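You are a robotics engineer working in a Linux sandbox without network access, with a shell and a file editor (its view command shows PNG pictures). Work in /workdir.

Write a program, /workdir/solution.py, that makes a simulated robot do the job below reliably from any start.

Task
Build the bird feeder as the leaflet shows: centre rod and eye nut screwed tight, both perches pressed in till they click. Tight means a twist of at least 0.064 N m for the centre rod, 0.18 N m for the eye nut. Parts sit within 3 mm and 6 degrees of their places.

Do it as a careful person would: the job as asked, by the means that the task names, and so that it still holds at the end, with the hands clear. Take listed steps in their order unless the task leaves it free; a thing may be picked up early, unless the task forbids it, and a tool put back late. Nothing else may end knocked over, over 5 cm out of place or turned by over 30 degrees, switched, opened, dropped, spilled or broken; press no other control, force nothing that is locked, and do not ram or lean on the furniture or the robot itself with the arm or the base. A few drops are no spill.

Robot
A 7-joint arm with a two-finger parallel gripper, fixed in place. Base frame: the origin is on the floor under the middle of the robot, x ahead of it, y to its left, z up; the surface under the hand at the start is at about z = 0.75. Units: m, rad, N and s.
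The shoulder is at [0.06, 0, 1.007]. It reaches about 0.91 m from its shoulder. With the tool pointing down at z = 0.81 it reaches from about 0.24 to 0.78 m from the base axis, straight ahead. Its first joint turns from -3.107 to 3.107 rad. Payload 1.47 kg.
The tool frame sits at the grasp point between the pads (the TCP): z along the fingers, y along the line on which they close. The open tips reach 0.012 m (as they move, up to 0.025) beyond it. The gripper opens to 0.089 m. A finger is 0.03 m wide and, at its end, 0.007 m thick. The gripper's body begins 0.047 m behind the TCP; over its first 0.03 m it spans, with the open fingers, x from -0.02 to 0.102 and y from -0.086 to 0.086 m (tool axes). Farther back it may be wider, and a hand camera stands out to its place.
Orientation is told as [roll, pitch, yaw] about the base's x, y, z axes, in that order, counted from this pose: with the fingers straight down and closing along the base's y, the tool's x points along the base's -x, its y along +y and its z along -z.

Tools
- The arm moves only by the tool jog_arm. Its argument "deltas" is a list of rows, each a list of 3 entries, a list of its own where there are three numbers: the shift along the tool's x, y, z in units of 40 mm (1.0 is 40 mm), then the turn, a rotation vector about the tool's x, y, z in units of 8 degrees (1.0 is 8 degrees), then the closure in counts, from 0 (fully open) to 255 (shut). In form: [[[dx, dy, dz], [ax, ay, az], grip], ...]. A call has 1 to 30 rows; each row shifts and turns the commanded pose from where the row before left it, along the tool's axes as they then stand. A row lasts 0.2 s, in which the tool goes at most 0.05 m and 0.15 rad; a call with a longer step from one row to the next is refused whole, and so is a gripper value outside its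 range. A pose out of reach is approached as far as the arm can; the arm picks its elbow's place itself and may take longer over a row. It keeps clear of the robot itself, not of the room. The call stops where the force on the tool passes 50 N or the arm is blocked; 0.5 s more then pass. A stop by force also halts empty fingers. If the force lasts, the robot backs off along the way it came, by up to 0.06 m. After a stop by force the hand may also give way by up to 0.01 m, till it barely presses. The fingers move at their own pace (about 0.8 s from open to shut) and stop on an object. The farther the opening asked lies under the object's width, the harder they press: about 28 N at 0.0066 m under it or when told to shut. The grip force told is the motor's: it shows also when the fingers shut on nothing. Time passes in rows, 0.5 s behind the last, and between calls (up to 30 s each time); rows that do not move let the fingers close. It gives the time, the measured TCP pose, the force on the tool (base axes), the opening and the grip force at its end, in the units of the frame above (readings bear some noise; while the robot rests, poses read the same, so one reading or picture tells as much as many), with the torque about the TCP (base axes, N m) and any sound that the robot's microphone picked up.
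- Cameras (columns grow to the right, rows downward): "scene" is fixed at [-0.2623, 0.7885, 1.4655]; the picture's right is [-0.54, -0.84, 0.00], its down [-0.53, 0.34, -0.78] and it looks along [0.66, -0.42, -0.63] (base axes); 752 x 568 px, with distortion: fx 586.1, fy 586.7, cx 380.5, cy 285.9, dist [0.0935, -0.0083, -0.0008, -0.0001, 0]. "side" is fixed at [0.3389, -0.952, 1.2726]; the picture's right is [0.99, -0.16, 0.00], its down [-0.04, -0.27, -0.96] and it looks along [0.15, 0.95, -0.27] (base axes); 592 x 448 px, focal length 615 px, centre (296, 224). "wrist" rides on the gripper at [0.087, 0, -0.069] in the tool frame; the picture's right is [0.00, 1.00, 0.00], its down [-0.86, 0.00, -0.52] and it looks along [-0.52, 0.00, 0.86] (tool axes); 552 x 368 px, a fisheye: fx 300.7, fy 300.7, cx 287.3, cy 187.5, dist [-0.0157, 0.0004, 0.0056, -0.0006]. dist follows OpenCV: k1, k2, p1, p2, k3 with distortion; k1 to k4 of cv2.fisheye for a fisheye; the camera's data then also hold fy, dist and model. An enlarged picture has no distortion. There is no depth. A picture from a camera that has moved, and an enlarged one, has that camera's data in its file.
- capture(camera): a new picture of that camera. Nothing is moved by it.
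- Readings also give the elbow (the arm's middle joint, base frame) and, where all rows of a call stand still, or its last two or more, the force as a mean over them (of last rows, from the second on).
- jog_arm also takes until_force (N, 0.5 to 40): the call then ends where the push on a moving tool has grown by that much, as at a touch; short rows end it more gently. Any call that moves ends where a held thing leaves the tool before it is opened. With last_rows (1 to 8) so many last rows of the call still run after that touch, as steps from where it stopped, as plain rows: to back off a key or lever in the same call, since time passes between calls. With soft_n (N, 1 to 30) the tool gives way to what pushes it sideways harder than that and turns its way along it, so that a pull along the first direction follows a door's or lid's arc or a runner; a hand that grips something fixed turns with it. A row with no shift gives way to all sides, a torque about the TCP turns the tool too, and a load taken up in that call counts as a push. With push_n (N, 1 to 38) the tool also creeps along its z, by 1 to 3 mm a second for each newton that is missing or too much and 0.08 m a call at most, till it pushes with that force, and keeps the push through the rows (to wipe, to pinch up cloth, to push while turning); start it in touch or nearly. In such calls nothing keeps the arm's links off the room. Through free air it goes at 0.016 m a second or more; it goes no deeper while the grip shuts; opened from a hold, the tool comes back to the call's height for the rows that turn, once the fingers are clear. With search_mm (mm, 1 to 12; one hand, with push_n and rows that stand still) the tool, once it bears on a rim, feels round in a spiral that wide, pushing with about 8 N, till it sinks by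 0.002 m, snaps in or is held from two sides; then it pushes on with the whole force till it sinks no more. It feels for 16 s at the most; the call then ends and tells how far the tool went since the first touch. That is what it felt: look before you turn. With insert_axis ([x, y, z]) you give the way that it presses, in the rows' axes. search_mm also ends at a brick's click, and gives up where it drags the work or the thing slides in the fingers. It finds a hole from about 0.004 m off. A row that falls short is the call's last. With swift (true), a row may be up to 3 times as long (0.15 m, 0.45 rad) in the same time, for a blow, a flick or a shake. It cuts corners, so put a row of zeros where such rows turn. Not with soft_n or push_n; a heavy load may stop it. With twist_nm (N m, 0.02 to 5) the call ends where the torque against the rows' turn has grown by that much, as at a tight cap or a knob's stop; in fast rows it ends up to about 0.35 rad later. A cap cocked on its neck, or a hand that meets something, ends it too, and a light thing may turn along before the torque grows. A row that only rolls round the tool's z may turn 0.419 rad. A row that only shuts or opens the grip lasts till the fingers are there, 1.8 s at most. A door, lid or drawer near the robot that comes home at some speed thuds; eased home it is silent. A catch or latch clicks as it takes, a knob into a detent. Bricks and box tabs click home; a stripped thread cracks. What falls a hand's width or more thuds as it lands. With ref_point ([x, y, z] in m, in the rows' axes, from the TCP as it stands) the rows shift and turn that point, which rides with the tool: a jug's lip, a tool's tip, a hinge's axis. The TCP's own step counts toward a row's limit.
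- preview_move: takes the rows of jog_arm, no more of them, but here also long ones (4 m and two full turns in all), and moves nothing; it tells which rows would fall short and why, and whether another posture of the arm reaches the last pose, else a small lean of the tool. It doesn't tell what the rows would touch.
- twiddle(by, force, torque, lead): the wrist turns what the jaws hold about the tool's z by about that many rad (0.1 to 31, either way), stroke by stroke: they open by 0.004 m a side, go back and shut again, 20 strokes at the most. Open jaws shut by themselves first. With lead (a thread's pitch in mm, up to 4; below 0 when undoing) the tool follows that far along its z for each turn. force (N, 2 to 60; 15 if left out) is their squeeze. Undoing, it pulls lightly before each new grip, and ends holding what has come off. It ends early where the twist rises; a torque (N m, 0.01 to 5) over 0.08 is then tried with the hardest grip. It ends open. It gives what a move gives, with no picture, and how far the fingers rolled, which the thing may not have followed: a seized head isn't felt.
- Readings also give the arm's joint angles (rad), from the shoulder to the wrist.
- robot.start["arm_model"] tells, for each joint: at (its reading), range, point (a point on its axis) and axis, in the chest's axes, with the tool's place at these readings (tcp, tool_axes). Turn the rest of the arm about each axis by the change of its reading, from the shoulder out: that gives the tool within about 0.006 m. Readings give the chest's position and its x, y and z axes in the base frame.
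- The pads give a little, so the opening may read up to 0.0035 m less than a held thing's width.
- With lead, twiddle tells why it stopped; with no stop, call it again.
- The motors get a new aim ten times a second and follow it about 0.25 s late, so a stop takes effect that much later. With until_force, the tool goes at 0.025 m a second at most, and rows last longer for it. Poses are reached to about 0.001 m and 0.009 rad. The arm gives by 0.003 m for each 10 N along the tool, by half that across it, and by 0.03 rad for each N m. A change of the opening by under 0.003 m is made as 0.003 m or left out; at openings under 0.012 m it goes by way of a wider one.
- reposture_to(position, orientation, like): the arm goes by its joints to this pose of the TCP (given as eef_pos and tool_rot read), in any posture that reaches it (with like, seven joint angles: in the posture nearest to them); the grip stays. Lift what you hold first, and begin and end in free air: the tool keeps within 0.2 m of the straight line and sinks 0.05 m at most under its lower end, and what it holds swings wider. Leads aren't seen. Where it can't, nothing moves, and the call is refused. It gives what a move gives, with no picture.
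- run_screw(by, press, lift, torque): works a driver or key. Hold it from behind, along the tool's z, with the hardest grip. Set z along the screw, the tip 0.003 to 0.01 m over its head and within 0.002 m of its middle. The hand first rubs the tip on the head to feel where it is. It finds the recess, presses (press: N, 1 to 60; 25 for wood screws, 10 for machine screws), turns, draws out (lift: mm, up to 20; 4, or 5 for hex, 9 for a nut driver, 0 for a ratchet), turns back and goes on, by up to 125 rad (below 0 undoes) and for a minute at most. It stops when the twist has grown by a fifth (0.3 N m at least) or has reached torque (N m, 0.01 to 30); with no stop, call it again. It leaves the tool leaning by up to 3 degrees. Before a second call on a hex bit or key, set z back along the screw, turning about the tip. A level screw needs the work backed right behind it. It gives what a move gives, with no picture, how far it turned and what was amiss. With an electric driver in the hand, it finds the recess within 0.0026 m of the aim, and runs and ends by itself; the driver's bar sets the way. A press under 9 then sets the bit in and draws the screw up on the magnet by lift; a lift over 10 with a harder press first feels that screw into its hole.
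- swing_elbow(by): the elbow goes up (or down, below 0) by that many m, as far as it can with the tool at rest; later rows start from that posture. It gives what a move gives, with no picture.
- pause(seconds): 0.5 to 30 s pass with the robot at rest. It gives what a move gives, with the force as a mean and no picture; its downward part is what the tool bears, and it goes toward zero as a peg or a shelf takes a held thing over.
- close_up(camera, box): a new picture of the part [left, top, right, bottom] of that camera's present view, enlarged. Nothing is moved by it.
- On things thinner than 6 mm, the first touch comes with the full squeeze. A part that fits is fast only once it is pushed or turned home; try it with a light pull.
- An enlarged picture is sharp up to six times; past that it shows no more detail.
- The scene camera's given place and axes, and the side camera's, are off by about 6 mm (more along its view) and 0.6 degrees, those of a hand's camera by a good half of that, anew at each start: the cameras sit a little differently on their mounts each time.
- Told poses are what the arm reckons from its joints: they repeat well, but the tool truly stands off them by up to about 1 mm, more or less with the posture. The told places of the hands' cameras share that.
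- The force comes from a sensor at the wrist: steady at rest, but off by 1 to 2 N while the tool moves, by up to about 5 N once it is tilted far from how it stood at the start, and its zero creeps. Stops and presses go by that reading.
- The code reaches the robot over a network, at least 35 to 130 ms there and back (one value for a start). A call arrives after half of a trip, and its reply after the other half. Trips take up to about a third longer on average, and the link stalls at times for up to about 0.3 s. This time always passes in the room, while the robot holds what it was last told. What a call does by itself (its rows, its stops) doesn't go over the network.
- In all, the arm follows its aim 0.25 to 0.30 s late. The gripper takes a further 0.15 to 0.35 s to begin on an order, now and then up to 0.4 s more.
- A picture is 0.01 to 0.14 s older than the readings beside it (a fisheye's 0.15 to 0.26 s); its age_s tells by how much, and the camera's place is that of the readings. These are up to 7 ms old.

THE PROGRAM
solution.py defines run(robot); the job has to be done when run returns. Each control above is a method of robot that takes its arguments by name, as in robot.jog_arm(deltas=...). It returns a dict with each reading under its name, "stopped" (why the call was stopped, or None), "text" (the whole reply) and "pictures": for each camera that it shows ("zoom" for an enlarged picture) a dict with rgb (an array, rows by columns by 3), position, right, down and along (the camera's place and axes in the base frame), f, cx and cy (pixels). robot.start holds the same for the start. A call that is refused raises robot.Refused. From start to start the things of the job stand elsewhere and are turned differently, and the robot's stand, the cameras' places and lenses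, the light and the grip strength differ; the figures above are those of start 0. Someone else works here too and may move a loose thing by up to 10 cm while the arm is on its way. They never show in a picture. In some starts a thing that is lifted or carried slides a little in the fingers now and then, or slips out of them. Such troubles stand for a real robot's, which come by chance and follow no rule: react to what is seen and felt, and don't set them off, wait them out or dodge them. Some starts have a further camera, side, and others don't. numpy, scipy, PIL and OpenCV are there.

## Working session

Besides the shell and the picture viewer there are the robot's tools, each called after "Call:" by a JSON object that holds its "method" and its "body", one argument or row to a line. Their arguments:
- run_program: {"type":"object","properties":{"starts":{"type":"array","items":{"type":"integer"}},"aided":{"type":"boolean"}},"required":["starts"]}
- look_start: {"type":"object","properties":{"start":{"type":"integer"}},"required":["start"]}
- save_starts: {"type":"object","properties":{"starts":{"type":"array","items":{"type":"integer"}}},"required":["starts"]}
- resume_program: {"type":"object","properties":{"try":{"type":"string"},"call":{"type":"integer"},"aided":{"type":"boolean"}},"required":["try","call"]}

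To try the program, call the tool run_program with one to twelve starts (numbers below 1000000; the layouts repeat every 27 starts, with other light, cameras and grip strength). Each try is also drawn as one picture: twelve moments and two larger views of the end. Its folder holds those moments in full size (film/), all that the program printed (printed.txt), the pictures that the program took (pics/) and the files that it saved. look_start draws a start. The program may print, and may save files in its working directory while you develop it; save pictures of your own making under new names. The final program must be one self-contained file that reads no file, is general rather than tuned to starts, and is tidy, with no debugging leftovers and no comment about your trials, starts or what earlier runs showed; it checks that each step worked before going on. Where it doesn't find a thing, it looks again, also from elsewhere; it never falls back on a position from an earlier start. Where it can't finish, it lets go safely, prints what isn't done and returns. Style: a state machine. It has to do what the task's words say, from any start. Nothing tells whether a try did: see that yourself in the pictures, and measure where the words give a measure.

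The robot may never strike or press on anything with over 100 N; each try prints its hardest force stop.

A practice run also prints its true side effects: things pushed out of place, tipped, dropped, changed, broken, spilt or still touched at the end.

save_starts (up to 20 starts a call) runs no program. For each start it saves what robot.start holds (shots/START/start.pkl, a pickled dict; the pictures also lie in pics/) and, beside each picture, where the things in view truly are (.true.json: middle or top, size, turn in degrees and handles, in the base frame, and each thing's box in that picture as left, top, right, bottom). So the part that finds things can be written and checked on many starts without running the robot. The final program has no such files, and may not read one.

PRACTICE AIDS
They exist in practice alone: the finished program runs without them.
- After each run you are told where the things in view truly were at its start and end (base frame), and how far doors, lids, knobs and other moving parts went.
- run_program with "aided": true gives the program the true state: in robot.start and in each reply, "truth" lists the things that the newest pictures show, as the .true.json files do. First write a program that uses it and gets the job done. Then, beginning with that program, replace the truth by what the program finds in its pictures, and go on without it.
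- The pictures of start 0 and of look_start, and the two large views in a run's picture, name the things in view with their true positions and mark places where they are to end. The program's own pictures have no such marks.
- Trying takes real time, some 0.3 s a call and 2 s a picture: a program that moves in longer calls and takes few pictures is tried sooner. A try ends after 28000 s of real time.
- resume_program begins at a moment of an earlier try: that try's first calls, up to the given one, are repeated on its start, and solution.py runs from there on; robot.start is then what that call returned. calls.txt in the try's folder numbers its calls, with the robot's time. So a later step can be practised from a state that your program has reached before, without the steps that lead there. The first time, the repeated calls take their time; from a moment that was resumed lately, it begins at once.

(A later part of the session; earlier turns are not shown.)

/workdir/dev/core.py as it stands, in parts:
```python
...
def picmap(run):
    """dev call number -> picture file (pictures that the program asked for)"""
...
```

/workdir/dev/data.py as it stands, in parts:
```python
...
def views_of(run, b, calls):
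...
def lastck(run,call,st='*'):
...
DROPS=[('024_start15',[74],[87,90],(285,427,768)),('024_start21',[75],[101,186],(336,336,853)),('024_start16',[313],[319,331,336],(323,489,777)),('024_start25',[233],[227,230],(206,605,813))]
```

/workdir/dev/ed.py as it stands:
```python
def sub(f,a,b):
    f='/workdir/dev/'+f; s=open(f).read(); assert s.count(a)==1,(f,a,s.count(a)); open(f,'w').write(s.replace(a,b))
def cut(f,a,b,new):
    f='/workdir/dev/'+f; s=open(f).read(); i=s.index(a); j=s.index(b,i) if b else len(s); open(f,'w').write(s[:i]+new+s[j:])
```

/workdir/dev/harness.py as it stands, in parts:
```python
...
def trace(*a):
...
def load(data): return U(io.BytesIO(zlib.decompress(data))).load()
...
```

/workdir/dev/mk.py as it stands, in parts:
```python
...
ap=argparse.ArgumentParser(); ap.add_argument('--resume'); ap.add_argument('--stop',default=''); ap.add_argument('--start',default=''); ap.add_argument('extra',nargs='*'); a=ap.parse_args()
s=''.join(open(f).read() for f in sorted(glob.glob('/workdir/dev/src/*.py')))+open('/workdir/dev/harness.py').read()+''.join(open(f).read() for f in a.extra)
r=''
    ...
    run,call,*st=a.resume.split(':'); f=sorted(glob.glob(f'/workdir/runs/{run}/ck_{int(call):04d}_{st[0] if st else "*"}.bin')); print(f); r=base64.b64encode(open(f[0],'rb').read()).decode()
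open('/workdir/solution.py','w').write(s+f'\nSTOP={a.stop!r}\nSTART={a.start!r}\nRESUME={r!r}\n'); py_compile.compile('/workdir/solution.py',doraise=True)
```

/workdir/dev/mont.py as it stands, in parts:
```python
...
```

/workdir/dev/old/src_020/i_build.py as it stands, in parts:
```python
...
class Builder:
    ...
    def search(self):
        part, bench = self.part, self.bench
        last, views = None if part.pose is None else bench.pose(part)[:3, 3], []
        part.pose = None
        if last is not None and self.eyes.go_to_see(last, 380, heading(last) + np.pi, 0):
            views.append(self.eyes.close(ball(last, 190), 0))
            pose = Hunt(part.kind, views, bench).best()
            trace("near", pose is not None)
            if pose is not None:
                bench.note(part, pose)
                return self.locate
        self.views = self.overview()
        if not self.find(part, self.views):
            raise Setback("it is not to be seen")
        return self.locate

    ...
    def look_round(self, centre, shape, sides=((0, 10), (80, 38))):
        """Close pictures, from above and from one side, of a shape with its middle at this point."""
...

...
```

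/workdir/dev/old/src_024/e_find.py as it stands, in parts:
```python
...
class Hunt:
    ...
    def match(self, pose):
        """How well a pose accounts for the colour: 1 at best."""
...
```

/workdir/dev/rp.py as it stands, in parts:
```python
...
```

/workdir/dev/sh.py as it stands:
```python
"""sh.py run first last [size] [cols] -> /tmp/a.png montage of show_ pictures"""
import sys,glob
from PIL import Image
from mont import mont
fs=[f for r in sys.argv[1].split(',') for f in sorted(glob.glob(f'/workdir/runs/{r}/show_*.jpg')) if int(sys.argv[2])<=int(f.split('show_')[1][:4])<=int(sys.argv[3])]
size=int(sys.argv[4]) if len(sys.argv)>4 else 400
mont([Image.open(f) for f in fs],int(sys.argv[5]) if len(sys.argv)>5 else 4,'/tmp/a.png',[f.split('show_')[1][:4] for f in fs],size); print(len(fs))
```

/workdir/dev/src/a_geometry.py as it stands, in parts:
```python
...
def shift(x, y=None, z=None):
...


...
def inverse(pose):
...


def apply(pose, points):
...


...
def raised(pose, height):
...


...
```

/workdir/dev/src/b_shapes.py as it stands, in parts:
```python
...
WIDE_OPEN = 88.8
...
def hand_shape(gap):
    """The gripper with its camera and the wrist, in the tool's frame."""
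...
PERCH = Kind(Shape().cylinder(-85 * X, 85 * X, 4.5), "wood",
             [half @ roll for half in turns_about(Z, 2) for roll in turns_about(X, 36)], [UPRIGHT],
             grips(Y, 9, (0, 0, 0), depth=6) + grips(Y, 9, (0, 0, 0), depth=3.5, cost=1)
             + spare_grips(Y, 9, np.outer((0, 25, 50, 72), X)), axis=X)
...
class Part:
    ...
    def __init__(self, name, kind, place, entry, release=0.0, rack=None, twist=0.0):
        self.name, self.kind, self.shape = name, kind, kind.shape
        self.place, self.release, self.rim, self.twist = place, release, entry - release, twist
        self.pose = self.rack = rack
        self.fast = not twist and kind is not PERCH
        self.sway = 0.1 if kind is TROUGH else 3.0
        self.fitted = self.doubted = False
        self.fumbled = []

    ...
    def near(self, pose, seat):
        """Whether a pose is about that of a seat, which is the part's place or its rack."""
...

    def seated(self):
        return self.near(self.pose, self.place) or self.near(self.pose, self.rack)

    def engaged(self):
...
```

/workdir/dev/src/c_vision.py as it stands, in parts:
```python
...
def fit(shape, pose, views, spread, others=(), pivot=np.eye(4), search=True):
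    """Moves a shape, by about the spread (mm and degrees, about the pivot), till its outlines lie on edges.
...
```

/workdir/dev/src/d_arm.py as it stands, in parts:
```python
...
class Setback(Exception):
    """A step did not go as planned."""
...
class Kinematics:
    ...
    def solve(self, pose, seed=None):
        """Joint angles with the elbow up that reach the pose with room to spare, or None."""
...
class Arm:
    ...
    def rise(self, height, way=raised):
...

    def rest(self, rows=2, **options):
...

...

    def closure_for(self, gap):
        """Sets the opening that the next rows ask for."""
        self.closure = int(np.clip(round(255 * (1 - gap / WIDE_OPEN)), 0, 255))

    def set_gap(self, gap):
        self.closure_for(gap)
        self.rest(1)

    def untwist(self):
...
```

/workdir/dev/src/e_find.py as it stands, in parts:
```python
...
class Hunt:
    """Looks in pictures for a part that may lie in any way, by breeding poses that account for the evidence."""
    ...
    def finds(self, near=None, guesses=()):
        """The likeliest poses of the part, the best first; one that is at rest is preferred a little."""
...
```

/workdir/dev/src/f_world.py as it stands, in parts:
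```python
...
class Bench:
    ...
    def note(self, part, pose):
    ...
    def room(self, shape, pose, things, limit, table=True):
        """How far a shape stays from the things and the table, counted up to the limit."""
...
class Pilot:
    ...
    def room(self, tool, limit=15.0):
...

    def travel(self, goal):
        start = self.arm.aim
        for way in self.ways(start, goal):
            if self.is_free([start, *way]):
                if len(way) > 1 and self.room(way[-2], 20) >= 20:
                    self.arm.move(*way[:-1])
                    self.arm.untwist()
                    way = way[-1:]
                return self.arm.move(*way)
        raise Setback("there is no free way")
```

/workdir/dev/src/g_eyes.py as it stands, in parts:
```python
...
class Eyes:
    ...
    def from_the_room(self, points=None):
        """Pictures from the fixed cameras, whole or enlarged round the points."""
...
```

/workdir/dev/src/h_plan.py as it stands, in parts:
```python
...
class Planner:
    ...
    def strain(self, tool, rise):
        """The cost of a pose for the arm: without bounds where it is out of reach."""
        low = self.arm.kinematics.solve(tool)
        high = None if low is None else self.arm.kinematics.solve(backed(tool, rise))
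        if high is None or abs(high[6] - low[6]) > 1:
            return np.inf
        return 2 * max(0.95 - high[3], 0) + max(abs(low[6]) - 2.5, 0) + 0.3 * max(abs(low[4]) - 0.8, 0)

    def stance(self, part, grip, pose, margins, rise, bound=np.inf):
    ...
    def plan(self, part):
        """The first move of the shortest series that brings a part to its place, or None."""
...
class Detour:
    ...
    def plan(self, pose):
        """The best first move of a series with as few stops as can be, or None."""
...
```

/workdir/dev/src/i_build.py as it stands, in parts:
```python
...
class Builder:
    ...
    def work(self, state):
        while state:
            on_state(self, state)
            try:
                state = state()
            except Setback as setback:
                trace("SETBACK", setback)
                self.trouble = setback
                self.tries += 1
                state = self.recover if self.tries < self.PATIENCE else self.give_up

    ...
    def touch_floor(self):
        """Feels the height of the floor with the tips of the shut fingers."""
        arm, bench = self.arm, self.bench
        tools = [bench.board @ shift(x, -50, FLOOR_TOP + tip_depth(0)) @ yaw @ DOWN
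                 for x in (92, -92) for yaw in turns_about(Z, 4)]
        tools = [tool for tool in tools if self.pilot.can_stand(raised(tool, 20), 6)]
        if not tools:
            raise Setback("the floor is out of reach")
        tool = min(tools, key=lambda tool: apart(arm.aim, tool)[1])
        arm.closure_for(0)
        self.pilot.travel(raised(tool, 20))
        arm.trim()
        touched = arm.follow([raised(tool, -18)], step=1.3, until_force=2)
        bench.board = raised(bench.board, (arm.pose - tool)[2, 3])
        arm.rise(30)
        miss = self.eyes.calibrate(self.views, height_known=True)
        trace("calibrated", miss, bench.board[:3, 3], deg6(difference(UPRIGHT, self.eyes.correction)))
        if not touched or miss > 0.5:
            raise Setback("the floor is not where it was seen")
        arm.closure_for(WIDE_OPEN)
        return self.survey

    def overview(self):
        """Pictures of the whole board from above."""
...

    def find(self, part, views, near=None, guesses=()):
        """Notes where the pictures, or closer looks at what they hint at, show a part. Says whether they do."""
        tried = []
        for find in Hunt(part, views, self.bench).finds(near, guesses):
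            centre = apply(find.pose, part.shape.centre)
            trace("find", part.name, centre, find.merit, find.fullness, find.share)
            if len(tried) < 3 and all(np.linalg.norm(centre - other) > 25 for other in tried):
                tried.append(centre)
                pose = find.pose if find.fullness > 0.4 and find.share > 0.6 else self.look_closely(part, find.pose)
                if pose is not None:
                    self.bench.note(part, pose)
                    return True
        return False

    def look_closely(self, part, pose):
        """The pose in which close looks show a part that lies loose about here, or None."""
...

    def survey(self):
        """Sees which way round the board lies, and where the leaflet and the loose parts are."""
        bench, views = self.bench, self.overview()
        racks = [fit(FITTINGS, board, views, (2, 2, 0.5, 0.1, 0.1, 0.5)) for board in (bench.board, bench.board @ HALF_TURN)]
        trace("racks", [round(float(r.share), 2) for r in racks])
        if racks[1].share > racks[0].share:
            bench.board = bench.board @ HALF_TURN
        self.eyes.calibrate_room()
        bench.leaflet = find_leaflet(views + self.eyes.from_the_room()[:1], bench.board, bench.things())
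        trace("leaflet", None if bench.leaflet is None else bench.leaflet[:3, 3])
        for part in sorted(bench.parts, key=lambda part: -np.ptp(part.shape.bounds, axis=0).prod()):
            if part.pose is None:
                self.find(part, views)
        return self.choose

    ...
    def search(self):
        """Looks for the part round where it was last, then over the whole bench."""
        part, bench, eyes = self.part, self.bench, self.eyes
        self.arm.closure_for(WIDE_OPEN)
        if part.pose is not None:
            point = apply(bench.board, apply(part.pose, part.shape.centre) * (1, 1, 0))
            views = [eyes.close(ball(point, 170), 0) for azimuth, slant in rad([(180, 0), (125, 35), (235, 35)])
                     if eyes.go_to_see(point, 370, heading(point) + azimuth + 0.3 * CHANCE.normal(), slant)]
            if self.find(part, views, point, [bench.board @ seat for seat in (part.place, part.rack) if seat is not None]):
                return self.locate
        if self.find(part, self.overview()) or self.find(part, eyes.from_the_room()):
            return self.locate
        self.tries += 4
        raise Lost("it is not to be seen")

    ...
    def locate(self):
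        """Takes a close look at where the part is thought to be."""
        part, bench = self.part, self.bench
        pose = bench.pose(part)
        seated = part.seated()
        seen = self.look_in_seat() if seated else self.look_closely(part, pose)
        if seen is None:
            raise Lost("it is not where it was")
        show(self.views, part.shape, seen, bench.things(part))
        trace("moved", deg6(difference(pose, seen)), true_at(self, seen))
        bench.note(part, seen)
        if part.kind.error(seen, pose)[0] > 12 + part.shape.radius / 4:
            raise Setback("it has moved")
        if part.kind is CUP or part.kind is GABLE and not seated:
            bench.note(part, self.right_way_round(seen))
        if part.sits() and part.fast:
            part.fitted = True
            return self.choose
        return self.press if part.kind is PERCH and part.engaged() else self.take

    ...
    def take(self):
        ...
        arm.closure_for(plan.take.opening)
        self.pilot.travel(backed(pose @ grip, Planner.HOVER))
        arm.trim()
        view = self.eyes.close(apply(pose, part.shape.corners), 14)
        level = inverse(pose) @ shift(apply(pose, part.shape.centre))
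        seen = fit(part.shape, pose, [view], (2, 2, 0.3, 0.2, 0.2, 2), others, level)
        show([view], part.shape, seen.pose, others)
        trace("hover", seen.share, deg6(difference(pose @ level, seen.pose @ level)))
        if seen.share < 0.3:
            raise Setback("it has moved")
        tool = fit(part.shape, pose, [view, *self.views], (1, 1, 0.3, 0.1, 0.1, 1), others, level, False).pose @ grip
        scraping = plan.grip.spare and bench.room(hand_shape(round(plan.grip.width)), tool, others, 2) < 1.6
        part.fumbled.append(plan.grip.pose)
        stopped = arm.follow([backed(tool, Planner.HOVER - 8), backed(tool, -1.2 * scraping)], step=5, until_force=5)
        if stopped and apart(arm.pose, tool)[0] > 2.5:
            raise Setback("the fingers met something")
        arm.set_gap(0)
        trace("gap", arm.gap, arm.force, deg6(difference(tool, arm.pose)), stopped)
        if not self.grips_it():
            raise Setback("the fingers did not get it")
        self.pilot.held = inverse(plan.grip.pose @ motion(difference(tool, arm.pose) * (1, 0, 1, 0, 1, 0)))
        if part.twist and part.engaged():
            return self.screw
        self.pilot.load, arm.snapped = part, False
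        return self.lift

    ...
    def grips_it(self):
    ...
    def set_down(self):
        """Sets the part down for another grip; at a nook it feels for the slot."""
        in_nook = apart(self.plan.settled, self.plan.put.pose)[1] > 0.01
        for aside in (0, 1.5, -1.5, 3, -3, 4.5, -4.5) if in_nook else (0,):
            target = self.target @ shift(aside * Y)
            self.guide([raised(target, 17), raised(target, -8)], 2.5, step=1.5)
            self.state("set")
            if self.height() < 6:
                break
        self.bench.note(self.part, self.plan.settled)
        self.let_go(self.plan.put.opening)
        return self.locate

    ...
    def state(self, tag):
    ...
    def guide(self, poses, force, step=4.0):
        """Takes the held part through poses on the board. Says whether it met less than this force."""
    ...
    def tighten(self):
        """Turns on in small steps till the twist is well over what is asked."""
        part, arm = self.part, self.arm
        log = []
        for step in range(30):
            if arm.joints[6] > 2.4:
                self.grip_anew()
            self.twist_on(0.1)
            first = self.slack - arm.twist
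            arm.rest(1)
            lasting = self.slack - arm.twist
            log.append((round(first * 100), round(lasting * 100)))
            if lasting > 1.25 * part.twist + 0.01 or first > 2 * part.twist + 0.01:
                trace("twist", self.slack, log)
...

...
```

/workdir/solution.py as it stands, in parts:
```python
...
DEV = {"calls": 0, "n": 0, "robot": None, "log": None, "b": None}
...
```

```bash
cd /workdir/dev; cat > jscan.py <<'E'
import re,glob,sys,numpy as np
np.set_printoptions(suppress=True,precision=2,linewidth=200)
for d in sorted(sum([glob.glob(f'/workdir/runs/{r}*') for r in sys.argv[1:]],[])):
    rows=[]
    for l in open(d+'/replies.txt'):
        m=re.search(r'joint angles: (\[.*?\])',l)
        if m: rows.append([int(l.split()[0])]+eval(m.group(1)))
    a=np.array(rows); odd=a[(abs(a[:,5])>2)|(abs(a[:,3])>1.2)]
    print(d.split('/')[-1],'j3',abs(a[:,3]).max(),'j4',a[:,4].max(),'j5',abs(a[:,5]).max(),'j6min',a[:,6].min(),len(odd),odd[:,0].astype(int).tolist()[:30])
E
python jscan.py 024 026 027; grep -E "^(78[0-9]|79[0-5]|80[0-9]|81[0-9]) (jog|rep)" /workdir/runs/027_start22/replies.txt | sed -E 's/^([0-9]+) ([a-z_]+).*eef_pos: (\[[^]]*\]).*tool_rot: (\[[^]]*\]).*joint angles: (\[[^]]*\]).*/\1 \2 \3 \4 \5/'; python -c "
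import pickle;s=pickle.load(open('/workdir/shots/0/start.pkl','rb'));print(s['arm_model']['range'])"
```

```text
024_start15 j3 0.888 j4 2.887 j5 0.867 j6min 0.606 0 []
024_start16 j3 0.925 j4 2.934 j5 0.646 j6min 0.531 0 []
024_start17 j3 1.621 j4 2.953 j5 1.267 j6min 0.354 1 [443]
024_start18 j3 2.267 j4 2.876 j5 3.075 j6min 0.079 8 [791, 792, 793, 794, 795, 796, 797, 798]
024_start20 j3 1.157 j4 2.927 j5 0.805 j6min 0.082 0 []
024_start21 j3 1.3 j4 2.909 j5 0.89 j6min 0.602 1 [248]
024_start22 j3 0.956 j4 2.869 j5 1.061 j6min 0.086 0 []
024_start23 j3 0.944 j4 2.983 j5 0.935 j6min 0.086 0 []
024_start25 j3 0.609 j4 2.391 j5 0.545 j6min 0.538 0 []
024_start26 j3 2.347 j4 2.663 j5 1.686 j6min 0.136 14 [1, 15, 16, 17, 18, 20, 21, 23, 24, 25, 26, 27, 28, 29]
024_start7 j3 0.799 j4 2.99 j5 1.415 j6min -1.339 0 []
024_start9 j3 0.911 j4 2.648 j5 1.033 j6min 0.417 0 []
026_start0 j3 1.6 j4 2.608 j5 2.894 j6min 0.131 10 [106, 107, 108, 109, 110, 111, 115, 116, 117, 118]
026_start15 j3 0.764 j4 2.902 j5 0.773 j6min -1.377 0 []
026_start16 j3 0.625 j4 2.7 j5 0.759 j6min 0.093 0 []
026_start2 j3 0.974 j4 2.649 j5 1.145 j6min 0.394 0 []
026_start23 j3 0.887 j4 2.8 j5 0.92 j6min 0.361 0 []
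026_start25 j3 2.573 j4 2.812 j5 1.672 j6min -1.386 16 [696, 697, 699, 701, 703, 704, 705, 707, 708, 710, 711, 712, 713, 717, 718, 719]
026_start26 j3 2.356 j4 2.745 j5 1.695 j6min 0.103 14 [1, 15, 16, 17, 18, 20, 22, 23, 24, 25, 26, 27, 28, 29]
026_start3 j3 1.299 j4 2.766 j5 3.054 j6min 0.188 9 [736, 737, 738, 739, 740, 744, 745, 746, 747]
027_start1 j3 0.916 j4 2.868 j5 0.785 j6min 0.08 0 []
027_start2 j3 0.909 j4 2.859 j5 1.159 j6min -1.56 0 []
027_start21 j3 0.995 j4 2.922 j5 1.196 j6min 0.033 0 []
027_start22 j3 2.066 j4 2.876 j5 3.065 j6min 0.086 19 [792, 793, 794, 795, 796, 800, 801, 802, 803, 804, 805, 835, 836, 837, 838, 842, 843, 844, 846]
027_start23 j3 2.669 j4 2.986 j5 0.93 j6min -1.56 9 [726, 727, 728, 729, 731, 733, 735, 736, 737]
027_start25 j3 0.737 j4 2.695 j5 2.876 j6min 0.096 7 [815, 816, 817, 818, 822, 823, 824]
027_start5 j3 2.506 j4 2.836 j5 0.848 j6min -1.471 98 [733, 734, 736, 737, 739, 741, 743, 744, 746, 747, 749, 750, 751, 752, 756, 757, 758, 759, 760, 761, 766, 767, 768, 769, 770, 771, 772, 773, 774, 775]
027_start9 j3 0.846 j4 2.861 j5 1.454 j6min -0.007 0 []
781 jog_arm [0.0681, 0.4593, 0.8921] [-0.004, -0.658, 1.044] [1.681, -0.124, -0.106, 2.564, -1.255, 0.347, -1.477]
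782 jog_arm [0.0682, 0.459, 0.8402] [-0.002, -0.658, 1.042] [1.648, 0.035, -0.089, 2.522, -1.585, 0.307, -1.131]
783 jog_arm [0.068, 0.4588, 0.8403] [-0.002, -0.658, 1.042] [1.648, 0.033, -0.089, 2.522, -1.583, 0.307, -1.133]
785 jog_arm [0.0678, 0.4606, 0.7929] [-0.002, -0.658, 1.042] [1.737, 0.194, -0.171, 2.456, -1.859, 0.3, -0.819]
786 jog_arm [0.0685, 0.4603, 0.7927] [0.0, -0.654, 1.042] [1.733, 0.194, -0.171, 2.456, -1.861, 0.295, -0.82]
787 jog_arm [0.0686, 0.4599, 0.8176] [0.0, -0.654, 1.042] [1.73, 0.11, -0.175, 2.491, -1.719, 0.291, -0.983]
788 jog_arm [0.0685, 0.4601, 0.8174] [0.0, -0.654, 1.042] [1.73, 0.112, -0.175, 2.491, -1.719, 0.291, -0.983]
792 jog_arm [0.0731, 0.4461, 0.8564] [0.063, 1.072, -1.37] [1.803, -0.068, -0.321, 2.704, 2.812, 0.581, -3.021]
793 jog_arm [0.0742, 0.4461, 0.8543] [-0.01, 1.131, -1.583] [0.991, -0.066, 0.543, 2.747, 3.065, 0.681, -3.061]
794 jog_arm [0.0735, 0.4454, 0.8311] [-0.01, 1.131, -1.58] [-0.148, -0.218, 1.744, 2.754, 3.049, 0.789, -2.864]
795 jog_arm [0.074, 0.4449, 0.8206] [-0.009, 1.129, -1.58] [-0.222, -0.311, 1.848, 2.756, 3.051, 0.834, -2.779]
800 jog_arm [0.074, 0.445, 0.8181] [-0.01, 1.131, -1.582] [-0.257, -0.309, 1.883, 2.756, 3.056, 0.843, -2.786]
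801 jog_arm [0.074, 0.445, 0.8181] [-0.01, 1.131, -1.582] [-0.257, -0.309, 1.883, 2.756, 3.056, 0.843, -2.786]
802 jog_arm [0.0737, 0.4455, 0.8469] [-0.01, 1.131, -1.582] [0.112, -0.29, 1.506, 2.758, 3.014, 0.737, -2.761]
803 jog_arm [0.0738, 0.4445, 0.8208] [0.007, 1.135, -1.565] [-0.215, -0.312, 1.847, 2.759, 3.063, 0.838, -2.789]
804 jog_arm [0.0737, 0.4446, 0.8209] [0.007, 1.135, -1.565] [-0.213, -0.312, 1.845, 2.759, 3.063, 0.838, -2.789]
805 jog_arm [0.074, 0.4446, 0.8506] [0.009, 1.132, -1.564] [0.164, -0.297, 1.456, 2.761, 3.018, 0.728, -2.766]
806 jog_arm [0.0618, 0.4596, 0.9131] [-0.024, 0.363, -2.389] [0.44, -0.302, 1.199, 2.424, 0.026, 0.579, 0.881]
807 jog_arm [0.0618, 0.46, 0.9152] [-0.001, 0.373, -2.43] [0.48, -0.251, 1.168, 2.398, -0.119, 0.621, 1.038]
808 reposture_to [0.062, 0.4598, 0.9141] [-0.003, 0.368, -2.428] [0.976, -0.12, 0.681, 2.388, -0.365, 0.656, 1.215]
809 reposture_to [0.0613, 0.4597, 0.9144] [-0.003, 0.37, -2.428] [1.417, -0.094, 0.246, 2.382, -0.445, 0.679, 1.274]
810 jog_arm [0.0626, 0.4608, 0.915] [0.0, 0.367, -2.423] [1.414, -0.093, 0.246, 2.375, -0.442, 0.682, 1.264]
811 jog_arm [0.0624, 0.4604, 0.9155] [0.0, 0.367, -2.423] [1.414, -0.094, 0.248, 2.377, -0.44, 0.684, 1.264]
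813 jog_arm [0.0495, 0.5097, 0.9073] [-0.001, -0.119, -1.024] [1.381, 0.276, 0.258, 1.859, -0.136, 1.126, -0.419]
814 jog_arm [0.0494, 0.5094, 0.9073] [-0.001, -0.119, -1.026] [1.381, 0.276, 0.257, 1.861, -0.136, 1.124, -0.417]
816 jog_arm [0.0494, 0.5094, 0.9073] [-0.001, -0.119, -1.026] [1.381, 0.276, 0.257, 1.861, -0.136, 1.124, -0.417]
817 jog_arm [0.0488, 0.5096, 0.9379] [-0.001, -0.117, -1.026] [1.375, 0.244, 0.267, 1.81, -0.126, 1.203, -0.426]
818 jog_arm [0.0503, 0.492, 0.8996] [0.002, 0.365, -2.389] [1.482, 0.037, 0.195, 2.279, -0.496, 0.661, 1.293]
819 jog_arm [0.0501, 0.492, 0.8997] [0.002, 0.365, -2.388] [1.482, 0.037, 0.195, 2.279, -0.496, 0.661, 1.293]
[[-3.05433, 3.05433], [-2.02458, 2.05949], [-3.05433, 3.05433], [-0.05236, 3.15905], [-3.05433, 3.05433], [-1.65806, 3.10669], [-3.05433, 3.05433]]
```

```bash
cd /workdir/dev; python rp.py 027_start22 52 62 | cut -c1-250; python sh.py 027_start22 54 73 400 4
```

```text
52 {} 15 t 107.6 [0.1889, 0.4485, 1.001] F [-0.3, 0.0, -0.1] M [0.0, -0.04, 0.02] gap 0.0889 
53 {} 1 t 108.5 [0.1888, 0.4482, 1.0009] F [-0.3, 0.0, 0.05] M [0.02, -0.04, 0.02] gap 0.0889 
55 {} 15 t 113.3 [0.2053, 0.3689, 0.9167] F [-0.2, -0.1, 3.2] M [0.05, -0.03, 0.01] gap 0.0299 
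56 {} 1 t 115.0 [0.2051, 0.367, 0.9154] F [-0.2, -0.2, 4.1] M [0.03, -0.02, 0.01] gap 0.0304 
57 {} 1 t 115.9 [0.2051, 0.367, 0.9154] F [-0.24, -0.17, 4.08] M [0.03, -0.03, 0.01] gap 0.0304 
59 {'until_force': 5} 10 t 117.2 [0.2057, 0.368, 0.9163] F [-0.3, -0.1, 3.4] M [0.02, -0.02, 0.01] gap 0.0299 stopped in row 3: the force on the tool changed by as much a
60 {} 1 t 118.9 [0.2048, 0.3673, 0.9152] F [-0.25, -0.07, 1.21] M [0.01, -0.04, 0.01] gap 0.0299 
61 {} 5 t 120.5 [0.205, 0.3674, 0.9453] F [-0.3, 0.0, -0.1] M [0.0, -0.04, 0.01] gap 0.0299 
62 {} 1 t 121.4 [0.205, 0.3675, 0.9452] F [-0.3, -0.2, -0.1] M [0.03, -0.04, 0.0] gap 0.0299 
6
```

View /tmp/a.png

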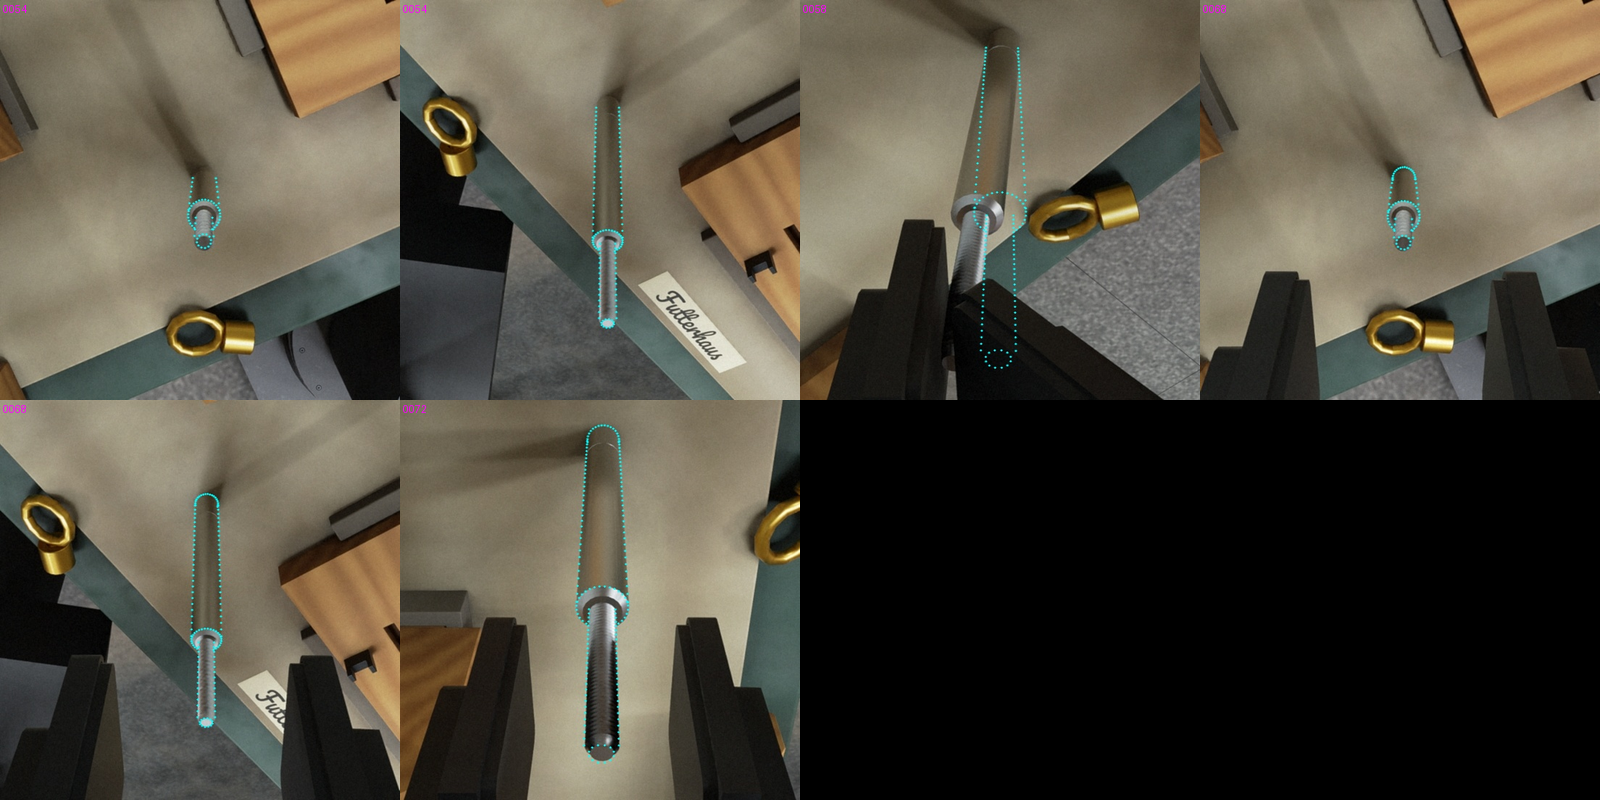

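```bash
cd /workdir/dev; python rp.py 027_start22 63 74 | cut -c1-250;  grep -E "^(5[0-9]|6[0-9]|7[0-2]) (jog|rep)" /workdir/runs/027_start22/replies.txt | sed -E 's/^([0-9]+) ([a-z_]+).*eef_pos: (\[[^]]*\]).*tool_rot: (\[[^]]*\]).*finger_gap: ([0-9.]*).*joint angles: (\[[^]]*\]).*/\1 \2 \3 \4 \5 \6/'
```

```text
63 {} 7 t 123.6 [0.2002, 0.3656, 1.0206] F [-0.6, -0.3, -0.1] M [0.04, -0.1, -0.02] gap 0.0299 
64 {} 1 t 124.4 [0.2003, 0.366, 1.0208] F [-0.39, -0.09, -0.15] M [0.02, -0.07, -0.03] gap 0.0299 
66 {} 15 t 128.3 [0.1894, 0.4481, 1.0009] F [-0.4, 0.0, 0.0] M [0.01, -0.06, 0.02] gap 0.0299 
67 {} 1 t 129.2 [0.1892, 0.4479, 1.001] F [-0.41, -0.07, 0.06] M [0.01, -0.05, 0.02] gap 0.0299 
69 {} 22 t 134.6 [0.205, 0.367, 0.9612] F [-0.2, 0.2, 0.0] M [-0.02, -0.03, 0.01] gap 0.0273 
70 {} 2 t 135.6 [0.2057, 0.3673, 0.9149] F [-0.5, 0.0, -0.2] M [0.0, -0.07, 0.01] gap 0.0273 
71 {} 2 t 136.7 [0.2057, 0.3671, 0.915] F [-0.24, -0.05, -0.07] M [0.01, -0.03, 0.01] gap 0.0273 
73 {'until_force': 5} 10 t 139.5 [0.2054, 0.3671, 0.8673] F [-0.3, -0.1, 0.1] M [0.02, -0.04, 0.01] gap 0.0273 
74 {} 1 t 141.0 [0.2055, 0.3669, 0.8676] F [-0.47, -0.1, -0.03] M [0.03, -0.03, 0.01] gap 0.0117 
50 jog_arm [0.2001, 0.3662, 1.0206] [0.002, 0.37, -2.777] 0.0889 [1.316, -0.457, 0.038, 2.403, -0.344, 1.014, 1.143]
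52 jog_arm [0.1889, 0.4485, 1.001] [-0.003, -0.119, -1.384] 0.0889 [1.398, 0.056, -0.086, 1.859, -0.045, 1.335, -0.433]
53 jog_arm [0.1888, 0.4482, 1.0009] [-0.002, -0.119, -1.386] 0.0889 [1.398, 0.056, -0.086, 1.861, -0.045, 1.335, -0.429]
55 jog_arm [0.2053, 0.3689, 0.9167] [-0.005, -0.002, 3.136] 0.0299 [1.333, -0.185, -0.136, 2.393, -0.026, 0.929, 1.22]
56 jog_arm [0.2051, 0.367, 0.9154] [0.004, 0.003, 3.136] 0.0304 [1.332, -0.185, -0.133, 2.395, -0.037, 0.934, 1.23]
57 jog_arm [0.2051, 0.367, 0.9154] [0.004, 0.003, 3.136] 0.0304 [1.332, -0.185, -0.133, 2.395, -0.037, 0.934, 1.23]
59 jog_arm [0.2057, 0.368, 0.9163] [-0.003, 0.007, 3.14] 0.0299 [1.328, -0.188, -0.127, 2.396, -0.037, 0.927, 1.225]
60 jog_arm [0.2048, 0.3673, 0.9152] [0.003, 0.002, -3.131] 0.0299 [1.328, -0.185, -0.127, 2.395, -0.033, 0.932, 1.211]
61 jog_arm [0.205, 0.3674, 0.9453] [0.002, 0.002, -3.131] 0.0299 [1.319, -0.225, -0.117, 2.34, -0.033, 1.026, 1.213]
62 jog_arm [0.205, 0.3675, 0.9452] [0.003, 0.002, 3.129] 0.0299 [1.318, -0.223, -0.115, 2.34, -0.033, 1.026, 1.234]
63 jog_arm [0.2002, 0.3656, 1.0206] [0.002, 0.368, -2.778] 0.0299 [1.325, -0.457, 0.03, 2.403, -0.347, 1.018, 1.148]
64 jog_arm [0.2003, 0.366, 1.0208] [0.002, 0.366, -2.781] 0.0299 [1.325, -0.456, 0.03, 2.402, -0.346, 1.018, 1.148]
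66 jog_arm [0.1894, 0.4481, 1.0009] [-0.002, -0.118, -1.382] 0.0299 [1.447, 0.056, -0.136, 1.859, -0.044, 1.335, -0.436]
67 jog_arm [0.1892, 0.4479, 1.001] [0.0, -0.117, -1.384] 0.0299 [1.447, 0.054, -0.136, 1.861, -0.044, 1.333, -0.435]
69 jog_arm [0.205, 0.367, 0.9612] [0.003, -0.005, 2.353] 0.0273 [1.302, -0.244, -0.105, 2.313, -0.021, 1.072, 2.0]
70 jog_arm [0.2057, 0.3673, 0.9149] [0.003, -0.005, 2.355] 0.0273 [1.29, -0.183, -0.098, 2.395, -0.014, 0.93, 1.991]
71 jog_arm [0.2057, 0.3671, 0.915] [0.003, -0.005, 2.355] 0.0273 [1.29, -0.183, -0.098, 2.395, -0.014, 0.93, 1.991]
```

```bash
cd /workdir/dev; grep -h "hover" /workdir/runs/02[467]*/trace.txt | awk '{print $2}' | sort -n | head -30 | tr '\n' ' '; cp -r src old/src_027; cat > e.py <<'E'
from ed import *
sub('src/d_arm.py','''    def closure_for(self, gap):
        """Sets the opening that the next rows ask for."""
        self.closure = int(np.clip(round(255 * (1 - gap / WIDE_OPEN)), 0, 255))

    def set_gap(self, gap):
        self.closure_for(gap)
        self.rest(1)
''','''    def set_gap(self, gap):
        self.closure = int(np.clip(round(255 * (1 - gap / WIDE_OPEN)), 0, 255))
        self.rest(1)
''')
sub('src/f_world.py','''    def travel(self, goal):
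''','''    def open_to(self, gap):
        """Sets the opening of the empty fingers, higher up if they have no room for it here."""
        arm, things, height = self.arm, self.bench.things(), 0
        hands = [hand_shape(round(opening)) for opening in np.linspace(arm.gap, gap, 4)[1:]]
        while height < 120 and any(self.bench.room(hand, raised(arm.aim, height), things, 3) < 3 for hand in hands):
            height += 20
        if height:
            arm.rise(height)
        arm.set_gap(gap)

    def travel(self, goal):
''')
s=open('src/i_build.py').read()
s=s.replace('self.arm.closure_for(','self.pilot.open_to(').replace('arm.closure_for(','self.pilot.open_to(')
open('src/i_build.py','w').write(s)
sub('src/i_build.py','''        for find in Hunt(part, views, self.bench).finds(near, guesses):
            centre = apply(find.pose, part.shape.centre)
            trace("find", part.name, centre, find.merit, find.fullness, find.share)
            if len(tried) < 3 and all(np.linalg.norm(centre - other) > 25 for other in tried):
                tried.append(centre)
                pose = find.pose if find.fullness > 0.4 and find.share > 0.6 else self.look_closely(part, find.pose)
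''','''        for find in Hunt(part, views, self.bench).finds(near, guesses):
            centre = apply(find.pose, part.shape.centre)
            trace("find", part.name, centre, find.merit, find.fullness, find.share)
            if len(tried) < 3 and all(np.linalg.norm(centre - other) > 25 for other in tried):
                tried.append(centre)
                pose = find.pose if find.fullness > 0.4 and find.share > 0.6 else self.look_closely(part, find.pose)
''')
sub('src/i_build.py','''            if self.find(part, views, point, [bench.board @ seat for seat in (part.place, part.rack) if seat is not None]):
                return self.locate
''','''            if self.find_seated(part, views) or self.find(part, views, point):
                return self.locate
''')
sub('src/i_build.py','''        if self.find(part, self.overview()) or self.find(part, eyes.from_the_room()):
            return self.locate
''','''        views = self.overview()
        if self.find_seated(part, views) or self.find(part, views) or self.find(part, eyes.from_the_room()):
            return self.locate
''')
sub('src/i_build.py','''    def find(self, part, views, near=None, guesses=()):''','''    def find_seated(self, part, views):
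        """Notes it, and says so, if the pictures show a part in its place or its rack, which may hide most of it."""
        bench = self.bench
        for seat in (seat for seat in (part.place, part.rack) if seat is not None):
            seen = fit(part.shape, bench.board @ seat, views, (1, 1, 4, 2, 2, 2), bench.things(part),
                       shift(part.shape.centre))
            trace("seat", seen.share, seen.length)
            if seen.share > 0.72 and seen.length > 60:
                bench.note(part, seen.pose)
                return True
        return False

    def find(self, part, views, near=None):''')
sub('src/i_build.py','.finds(near, guesses):','.finds(near):')
sub('src/i_build.py','''            self.guide([raised(target, 17), raised(target, -8)], 2.5, step=1.5)
            self.state("set")
            if self.height() < 6:
                break
''','''            free = self.guide([raised(target, 17), raised(target, -8)], 2.5, step=1.5)
            self.state("set")
            if self.height() < 6:
                break
            if free:
                raise Setback("the arm does not get it down")
''')
sub('src/h_plan.py','''        return 2 * max(0.95 - high[3], 0) + max(abs(low[6]) - 2.5, 0) + 0.3 * max(abs(low[4]) - 0.8, 0)
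''','''        beyond = np.maximum([0.95 - high[3], abs(low[4]) - 0.8, 0.3 - low[5], abs(low[6]) - 2.5], 0)
        return beyond @ (2, 0.3, 2.5, 1)
''')
sub('src/i_build.py','if seen.share < 0.3:\n            raise Setback("it has moved")','if seen.share < 0.35:\n            raise Setback("it has moved")')
E
PYTHONPATH=. python e.py; grep -n "open_to" src/*.py; cat > t32.py <<'E'
from data import *
from t28 import chain
b=lastck('027_start21',284,'search'); part=b.part
pm=picmap('027_start21'); calls=[c for c in pm if 284<c<300][:3]; vs=views_of('027_start21',b,calls); print(calls, b.find_seated(part,vs), part.pose[:3,3])
for run,wide,close,tr in DROPS+[("022_start7",[110],[110],None),("022_start15",[724],[729,732],None)]:
    b=lastck(run,wide[0],'search'); print(run,b.part.name,b.find_seated(b.part,views_of(run,b,wide+close)))
for run,c in (('027_start22',780),('027_start25',805),('027_start5',730),('026_start3',730)):
    b=lastck(run,c,'take'); pl=b.planner.plan(b.part); print(run,b.part.name,b.plan.cost,pl.cost,[b.arm.kinematics.solve(s.pose@pl.grip.pose) for s in (pl.take,pl.put)])
E
python t32.py
```

```text
0.19 0.19 0.19 0.21 0.25 0.28 0.31 0.46 0.48 0.48 0.52 0.52 0.52 0.53 0.53 0.54 0.55 0.56 0.56 0.57 0.57 0.58 0.58 0.58 0.59 0.59 0.59 0.60 0.60 0.60 src/f_world.py:147:    def open_to(self, gap):
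src/i_build.py:63:        self.pilot.open_to(0)
src/i_build.py:73:        self.pilot.open_to(WIDE_OPEN)
src/i_build.py:146:        self.pilot.open_to(WIDE_OPEN)
src/i_build.py:218:        self.pilot.open_to(plan.take.opening)
src/i_build.py:251:        self.pilot.open_to(0)
src/i_build.py:264:        self.pilot.open_to(WIDE_OPEN)
src/i_build.py:552:        self.pilot.open_to(0)
src/i_build.py:563:                self.pilot.open_to(WIDE_OPEN)
    seat 0.7562288414034387 197.0
[287, 291, 296] True [-0.24 34.66 33.15]
    seat 0.2712106834651454 19.0
    seat 0.1904869553105563 90.72367211340024
024_start15 centre rod False
    seat 0.3511097992206854 72.74122324463451
    seat 0.12743600248586837 69.07023784144886
024_start21 centre rod False
    seat 0.2497197062911258 90.0
    seat 0.45230225862853 81.2363804344129
024_start16 second pane False
    seat 0.0 0.0
    seat 0.18049318520338675 582.7488974806006
024_start25 first gable wall False
    seat 0.24965945523305766 70.22822611017396
    seat 0.0 0.0
022_start7 centre rod False
    seat 0.6238805233845007 118.0
    seat 0.0 0.0
022_start15 second pane False
027_start22 eye nut 5.535696680324094 9.249249719581314 [array([ 1.57,  0.19,  0.  ,  2.46, -1.86,  0.33, -0.83]), array([ 1.91,  0.99,  0.  ,  1.31, -0.65,  1.81,  2.62])]
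027_start25 eye nut 7.7942461975326385 8.510401579736783 [array([ 1.59,  0.78,  0.  ,  1.45, -0.3 ,  1.51, -0.4 ]), array([ 1.82,  0.99,  0.  ,  1.32, -0.72,  1.76,  2.57])]Traceback (most recent call last):
  File "/workdir/dev/t32.py", line 8, in <module>
    b=lastck(run,c,'take'); pl=b.planner.plan(b.part); print(run,b.part.name,b.plan.cost,pl.cost,[b.arm.kinematics.solve(s.pose@pl.grip.pose) for s in (pl.take,pl.put)])
                                                                             ^^^^^^^^^^^
AttributeError: 'NoneType' object has no attribute 'cost'
```

```bash
cd /workdir/dev; cat > stat.py <<'E'
import re,glob,sys,collections,numpy as np
key=sys.argv[1]; col=int(sys.argv[2]); res=collections.defaultdict(list)
for d in sorted(sum([glob.glob(f'/workdir/runs/{r}*') for r in sys.argv[3:]],[])):
    for l in open(d+'/trace.txt'):
        m=re.match(r'\s+\[(\d+)\] t=(\d+) (\w+) (.*)',l)
        if m: part=m.group(4).replace('first ','').replace('second ','')
        elif l.strip().startswith(key):
            w=l.strip()[len(key):].split()
            if key=='inspect': res[w[-3]].append(float(w[-2])) if float(w[-1])>40 else None
            else: res[part].append(float(w[col]))
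for k,v in res.items(): print(k,len(v),np.sort(v)[:6],np.median(v))
E
mv stat.py st.py; python st.py "seen at" 0 026 027; echo; python st.py check 1 026 027; echo; python st.py inspect 1 026 027
```

```text
centre rod 18 [0.74 0.79 0.8  0.81 0.81 0.82] 0.835
gable wall 33 [0.57 0.67 0.72 0.79 0.8  0.82] 0.84
pane 32 [0.37 0.47 0.53 0.58 0.59 0.68] 0.83
trough board 35 [0.55 0.57 0.64 0.65 0.65 0.68] 0.72
perch 27 [0.3  0.72 0.75 0.82 0.83 0.85] 0.88
eye nut 14 [0.45 0.47 0.49 0.5  0.52 0.69] 0.705

centre rod 18 [0.6  0.62 0.69 0.69 0.7  0.81] 0.83
seed wedge 17 [0.53 0.61 0.63 0.65 0.67 0.73] 0.75
gable wall 36 [0.56 0.56 0.58 0.61 0.61 0.65] 0.81
pane 32 [0.68 0.7  0.74 0.78 0.8  0.83] 0.925
trough board 44 [0.62 0.69 0.71 0.75 0.75 0.76] 0.8
seed cup 26 [0.65 0.73 0.77 0.79 0.8  0.82] 0.88
perch 31 [0.56 0.6  0.6  0.64 0.64 0.64] 0.76
roof 14 [0.59 0.68 0.71 0.72 0.72 0.86] 0.88
eye nut 68 [0.41 0.41 0.42 0.42 0.43 0.43] 0.62

board 12 [0.9  0.9  0.93 0.93 0.94 0.95] 0.95
cup 24 [0.75 0.76 0.77 0.77 0.77 0.78] 0.805
perch 12 [0.61 0.65 0.65 0.66 0.67 0.67] 0.6799999999999999
roof 12 [0.78 0.78 0.78 0.79 0.81 0.82] 0.825
nut 12 [0.77 0.78 0.82 0.82 0.83 0.84] 0.845
```

```bash
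cd /workdir/dev; cat > e.py <<'E'
from ed import *
cut('src/i_build.py','    def find_seated(self','    def survey(self)','''    def plainly_seated(self, part, find):
        """Whether a find shows a part in its place or its rack, which may hide most of it."""
        return find.share > 0.8 and find.merit > 0 and part.seated(inverse(self.bench.board) @ find.pose)

    def find(self, part, views, near=None):
        """Notes where the pictures, or closer looks at what they hint at, show a part. Says whether they do."""
        finds = Hunt(part, views, self.bench).finds(near, [self.bench.board @ seat for seat in part.seats()])
        tried = []
        for find in sorted(finds, key=lambda find: not self.plainly_seated(part, find)):
            centre = apply(find.pose, part.shape.centre)
            trace("find", part.name, centre, find.merit, find.fullness, find.share)
            if len(tried) < 3 and all(np.linalg.norm(centre - other) > 25 for other in tried):
                tried.append(centre)
                pose = find.pose if find.fullness > 0.4 and find.share > 0.6 else self.look_closely(part, find.pose)
                if pose is not None:
                    self.bench.note(part, pose)
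                    return True
        return False

    def look_closely(self, part, pose):
        """The pose in which close looks show a part that lies about here, or None."""
        centre = apply(pose, part.shape.centre)
        self.views = self.eyes.look_round(centre, part.shape, 2 if part.rack is None else 3)
        finds = Hunt(part, self.views, self.bench).finds(centre, [pose])
        trace("close", [(round(float(f.merit)), round(float(f.fullness), 2), round(float(f.share), 2)) for f in finds[:3]])
        best = finds[0]
        return best.pose if best.fullness > 0.2 and best.share > 0.45 or self.plainly_seated(part, best) else None

''')
sub('src/i_build.py','self.find_seated(part, views) or self.find(part, views, point)','self.find(part, views, point)')
sub('src/i_build.py','''        views = self.overview()
        if self.find_seated(part, views) or self.find(part, views) or self.find(part, eyes.from_the_room()):
''','''        if self.find(part, self.overview()) or self.find(part, eyes.from_the_room()):
''')
sub('src/b_shapes.py','''    def seated(self):
        return self.near(self.pose, self.place) or self.near(self.pose, self.rack)
''','''    def seats(self):
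        return [self.place] if self.rack is None else [self.place, self.rack]

    def seated(self, pose):
        return any(self.near(pose, seat) for seat in self.seats())
''')
sub('src/b_shapes.py','''        self.fast = not twist and kind is not PERCH
''','')
sub('src/b_shapes.py','self.fitted = self.doubted = False','self.fast = self.fitted = self.doubted = False')
s=open('src/i_build.py').read().replace('part.seated()','part.seated(part.pose)'); open('src/i_build.py','w').write(s)
sub('src/i_build.py','''        if not self.grips_it():
            raise Setback("the fingers did not get it")
        self.pilot.held = inverse(plan''','''        if not self.grips_it():
            raise (Lost if arm.gap < 1 else Setback)("the fingers did not get it")
        part.fast = False
        self.pilot.held = inverse(plan''')
E
PYTHONPATH=. python e.py; cat > t32.py <<'E'
from data import *
from t28 import chain
b=lastck('027_start21',284,'search'); part=b.part
pm=picmap('027_start21'); calls=[c for c in pm if 284<c<300][:3]; vs=views_of('027_start21',b,calls)
fs=Hunt(part,vs,b.bench).finds(apply(b.bench.pose(part),part.shape.centre),[b.bench.board@s for s in part.seats()]); print([(round(f.merit),round(f.share,2),b.plainly_seated(part,f)) for f in fs])
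E
python t32.py; grep -n "seated" src/*.py
```

```text
[(140, np.float64(0.68), np.False_), (121, np.float64(0.56), np.False_), (110, np.float64(0.54), np.False_), (78, np.float64(0.47), np.False_), (77, np.float64(0.77), np.False_), (48, np.float64(0.43), np.False_), (0, 0.0, False), (0, 0.0, False), (-3, np.float64(0.21), np.False_), (-130, np.float64(0.48), np.False_), (-147, np.float64(0.56), np.False_), (-185, np.float64(0.72), np.False_)]
src/b_shapes.py:315:    def seated(self, pose):
src/i_build.py:84:    def plainly_seated(self, part, find):
src/i_build.py:86:        return find.share > 0.8 and find.merit > 0 and part.seated(inverse(self.bench.board) @ find.pose)
src/i_build.py:92:        for find in sorted(finds, key=lambda find: not self.plainly_seated(part, find)):
src/i_build.py:110:        return best.pose if best.fullness > 0.2 and best.share > 0.45 or self.plainly_seated(part, best) else None
src/i_build.py:168:        seated = part.seated(part.pose)
src/i_build.py:169:        seen = self.look_in_seat() if seated else self.look_closely(part, pose)
src/i_build.py:177:        if part.kind is CUP or part.kind is GABLE and not seated:
src/i_build.py:241:        if part.seated(part.pose):
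```

```bash
cd /workdir/dev; sed -i 's/return find.share > 0.8 and find.merit > 0/return find.share > 0.72 and find.merit > 0/' src/i_build.py; cat > strip.py <<'E'
#!/usr/bin/env python
"""strip.py [out] -> the final single file, without the development hooks"""
import ast,glob,sys,re,builtins
s=''.join(open(f).read() for f in sorted(glob.glob('/workdir/dev/src/*.py')))
def hook(n):
    if isinstance(n,ast.Expr) and isinstance(n.value,ast.Call): return ast.unparse(n.value.func) in ('trace','show','on_state','self.state','log.append')
    if isinstance(n,ast.Assign): return ast.unparse(n.targets[0])=='log'
    if isinstance(n,ast.If): return not n.orelse and all(map(hook,n.body))
    return isinstance(n,ast.FunctionDef) and n.name=='state'
lines=s.split('\n'); drop=set()
for n in ast.walk(ast.parse(s)):
    if isinstance(n,ast.stmt) and hook(n): drop|=set(range(n.lineno-1,n.end_lineno+isinstance(n,ast.FunctionDef)))
out='\n'.join(l for k,l in enumerate(lines) if k not in drop).rstrip('\n')+'\n'
tree=ast.parse(out)
for k,l in enumerate(out.split('\n')):
    if len(l)>120: print('long',k+1,len(l),l.strip()[:70])
    if re.search(r'\b(trace|deg6|true_at|DEV|truth|open\()',l): print('leftover',k+1,l)
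words=re.findall(r'\w+',re.sub(r'""".*?"""','',out,flags=re.S)); import collections; count=collections.Counter(words)
for n in ast.walk(tree):
    if isinstance(n,(ast.FunctionDef,ast.ClassDef)) and count[n.name]<2 and not n.name.startswith('__') and n.name!='run': print('unused def',n.name)
    if isinstance(n,ast.Attribute) and isinstance(n.ctx,ast.Store) and count[n.attr]<2: print('unused attr',n.attr)
    if isinstance(n,ast.FunctionDef):
        st={x.id for x in ast.walk(n) if isinstance(x,ast.Name) and isinstance(x.ctx,ast.Store)}|{a.arg for a in n.args.args}
        ld={x.id for x in ast.walk(n) if isinstance(x,ast.Name) and isinstance(x.ctx,ast.Load)}
        if st-ld-{'_','self'}: print('unused local',n.name,st-ld-{'_','self'})
for n in tree.body:
    for x in ast.walk(n) if isinstance(n,(ast.Assign,ast.Import,ast.ImportFrom)) else ():
        name=x.id if isinstance(x,ast.Name) and isinstance(x.ctx,ast.Store) else (x.asname or x.name) if isinstance(x,ast.alias) else None
        if name and count[name]<2: print('unused global',name)
defined={x.id for x in ast.walk(tree) if isinstance(x,ast.Name) and isinstance(x.ctx,ast.Store)}|{x.arg for x in ast.walk(tree) if isinstance(x,ast.arg)}|{x.name for x in ast.walk(tree) if isinstance(x,(ast.FunctionDef,ast.ClassDef,ast.ExceptHandler))}|{x.asname or x.name for x in ast.walk(tree) if isinstance(x,ast.alias)}|set(dir(builtins))
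print('undefined',{x.id for x in ast.walk(tree) if isinstance(x,ast.Name)}-defined)
open(sys.argv[1] if len(sys.argv)>1 else '/workdir/solution.py','w').write(out); print(out.count('\n'),'lines')
E
chmod +x strip.py; ./strip.py /tmp/final.py
```

```text
long 329 125 shape.loop(rectangle(-295 + side * 40, -10, 15.3, 12.9, 60.8)).loop(re
leftover 489         likeness = max(np.trace(place[:3, :3].T @ pose[:3, :3] @ twin[:3, :3]) for twin in self.twins)
long 1121 124 inner, outer = (np.log(view.colours(apply(board, feet[:, None] + apply
long 1186 124 blocked |= apply(inverse(bench.board), view.on_level(self.pixels, benc
long 1803 121 poses = [shift(spot - apply(pose, kind.shape.centre) * (1, 1, 0)) @ po
long 1853 122 bench.room(hand, raised(tools[touch - 3], rise), bench.things(), 0.5) 
long 1996 121 if self.eyes.go_to_see(apply(board, FLOOR_TOP * Z), 330, heading(board
long 2059 125 racks = [fit(FITTINGS, board, views, (2, 2, 0.5, 0.1, 0.1, 0.5)) for b
long 2275 122 slid = [fit(part.shape, tool @ move @ held, self.views, (7, 0.6, 7, 0.
long 2298 125 return {GABLE: self.tilt_in, TROUGH: self.tilt_in, CUP: self.tilt_in, 
long 2460 123 if not arm.follow([raised(tool, 8), raised(tool, -3 - 0.6 * force)][fo
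unused local ways {'distance'}
undefined set()
2563 lines
```

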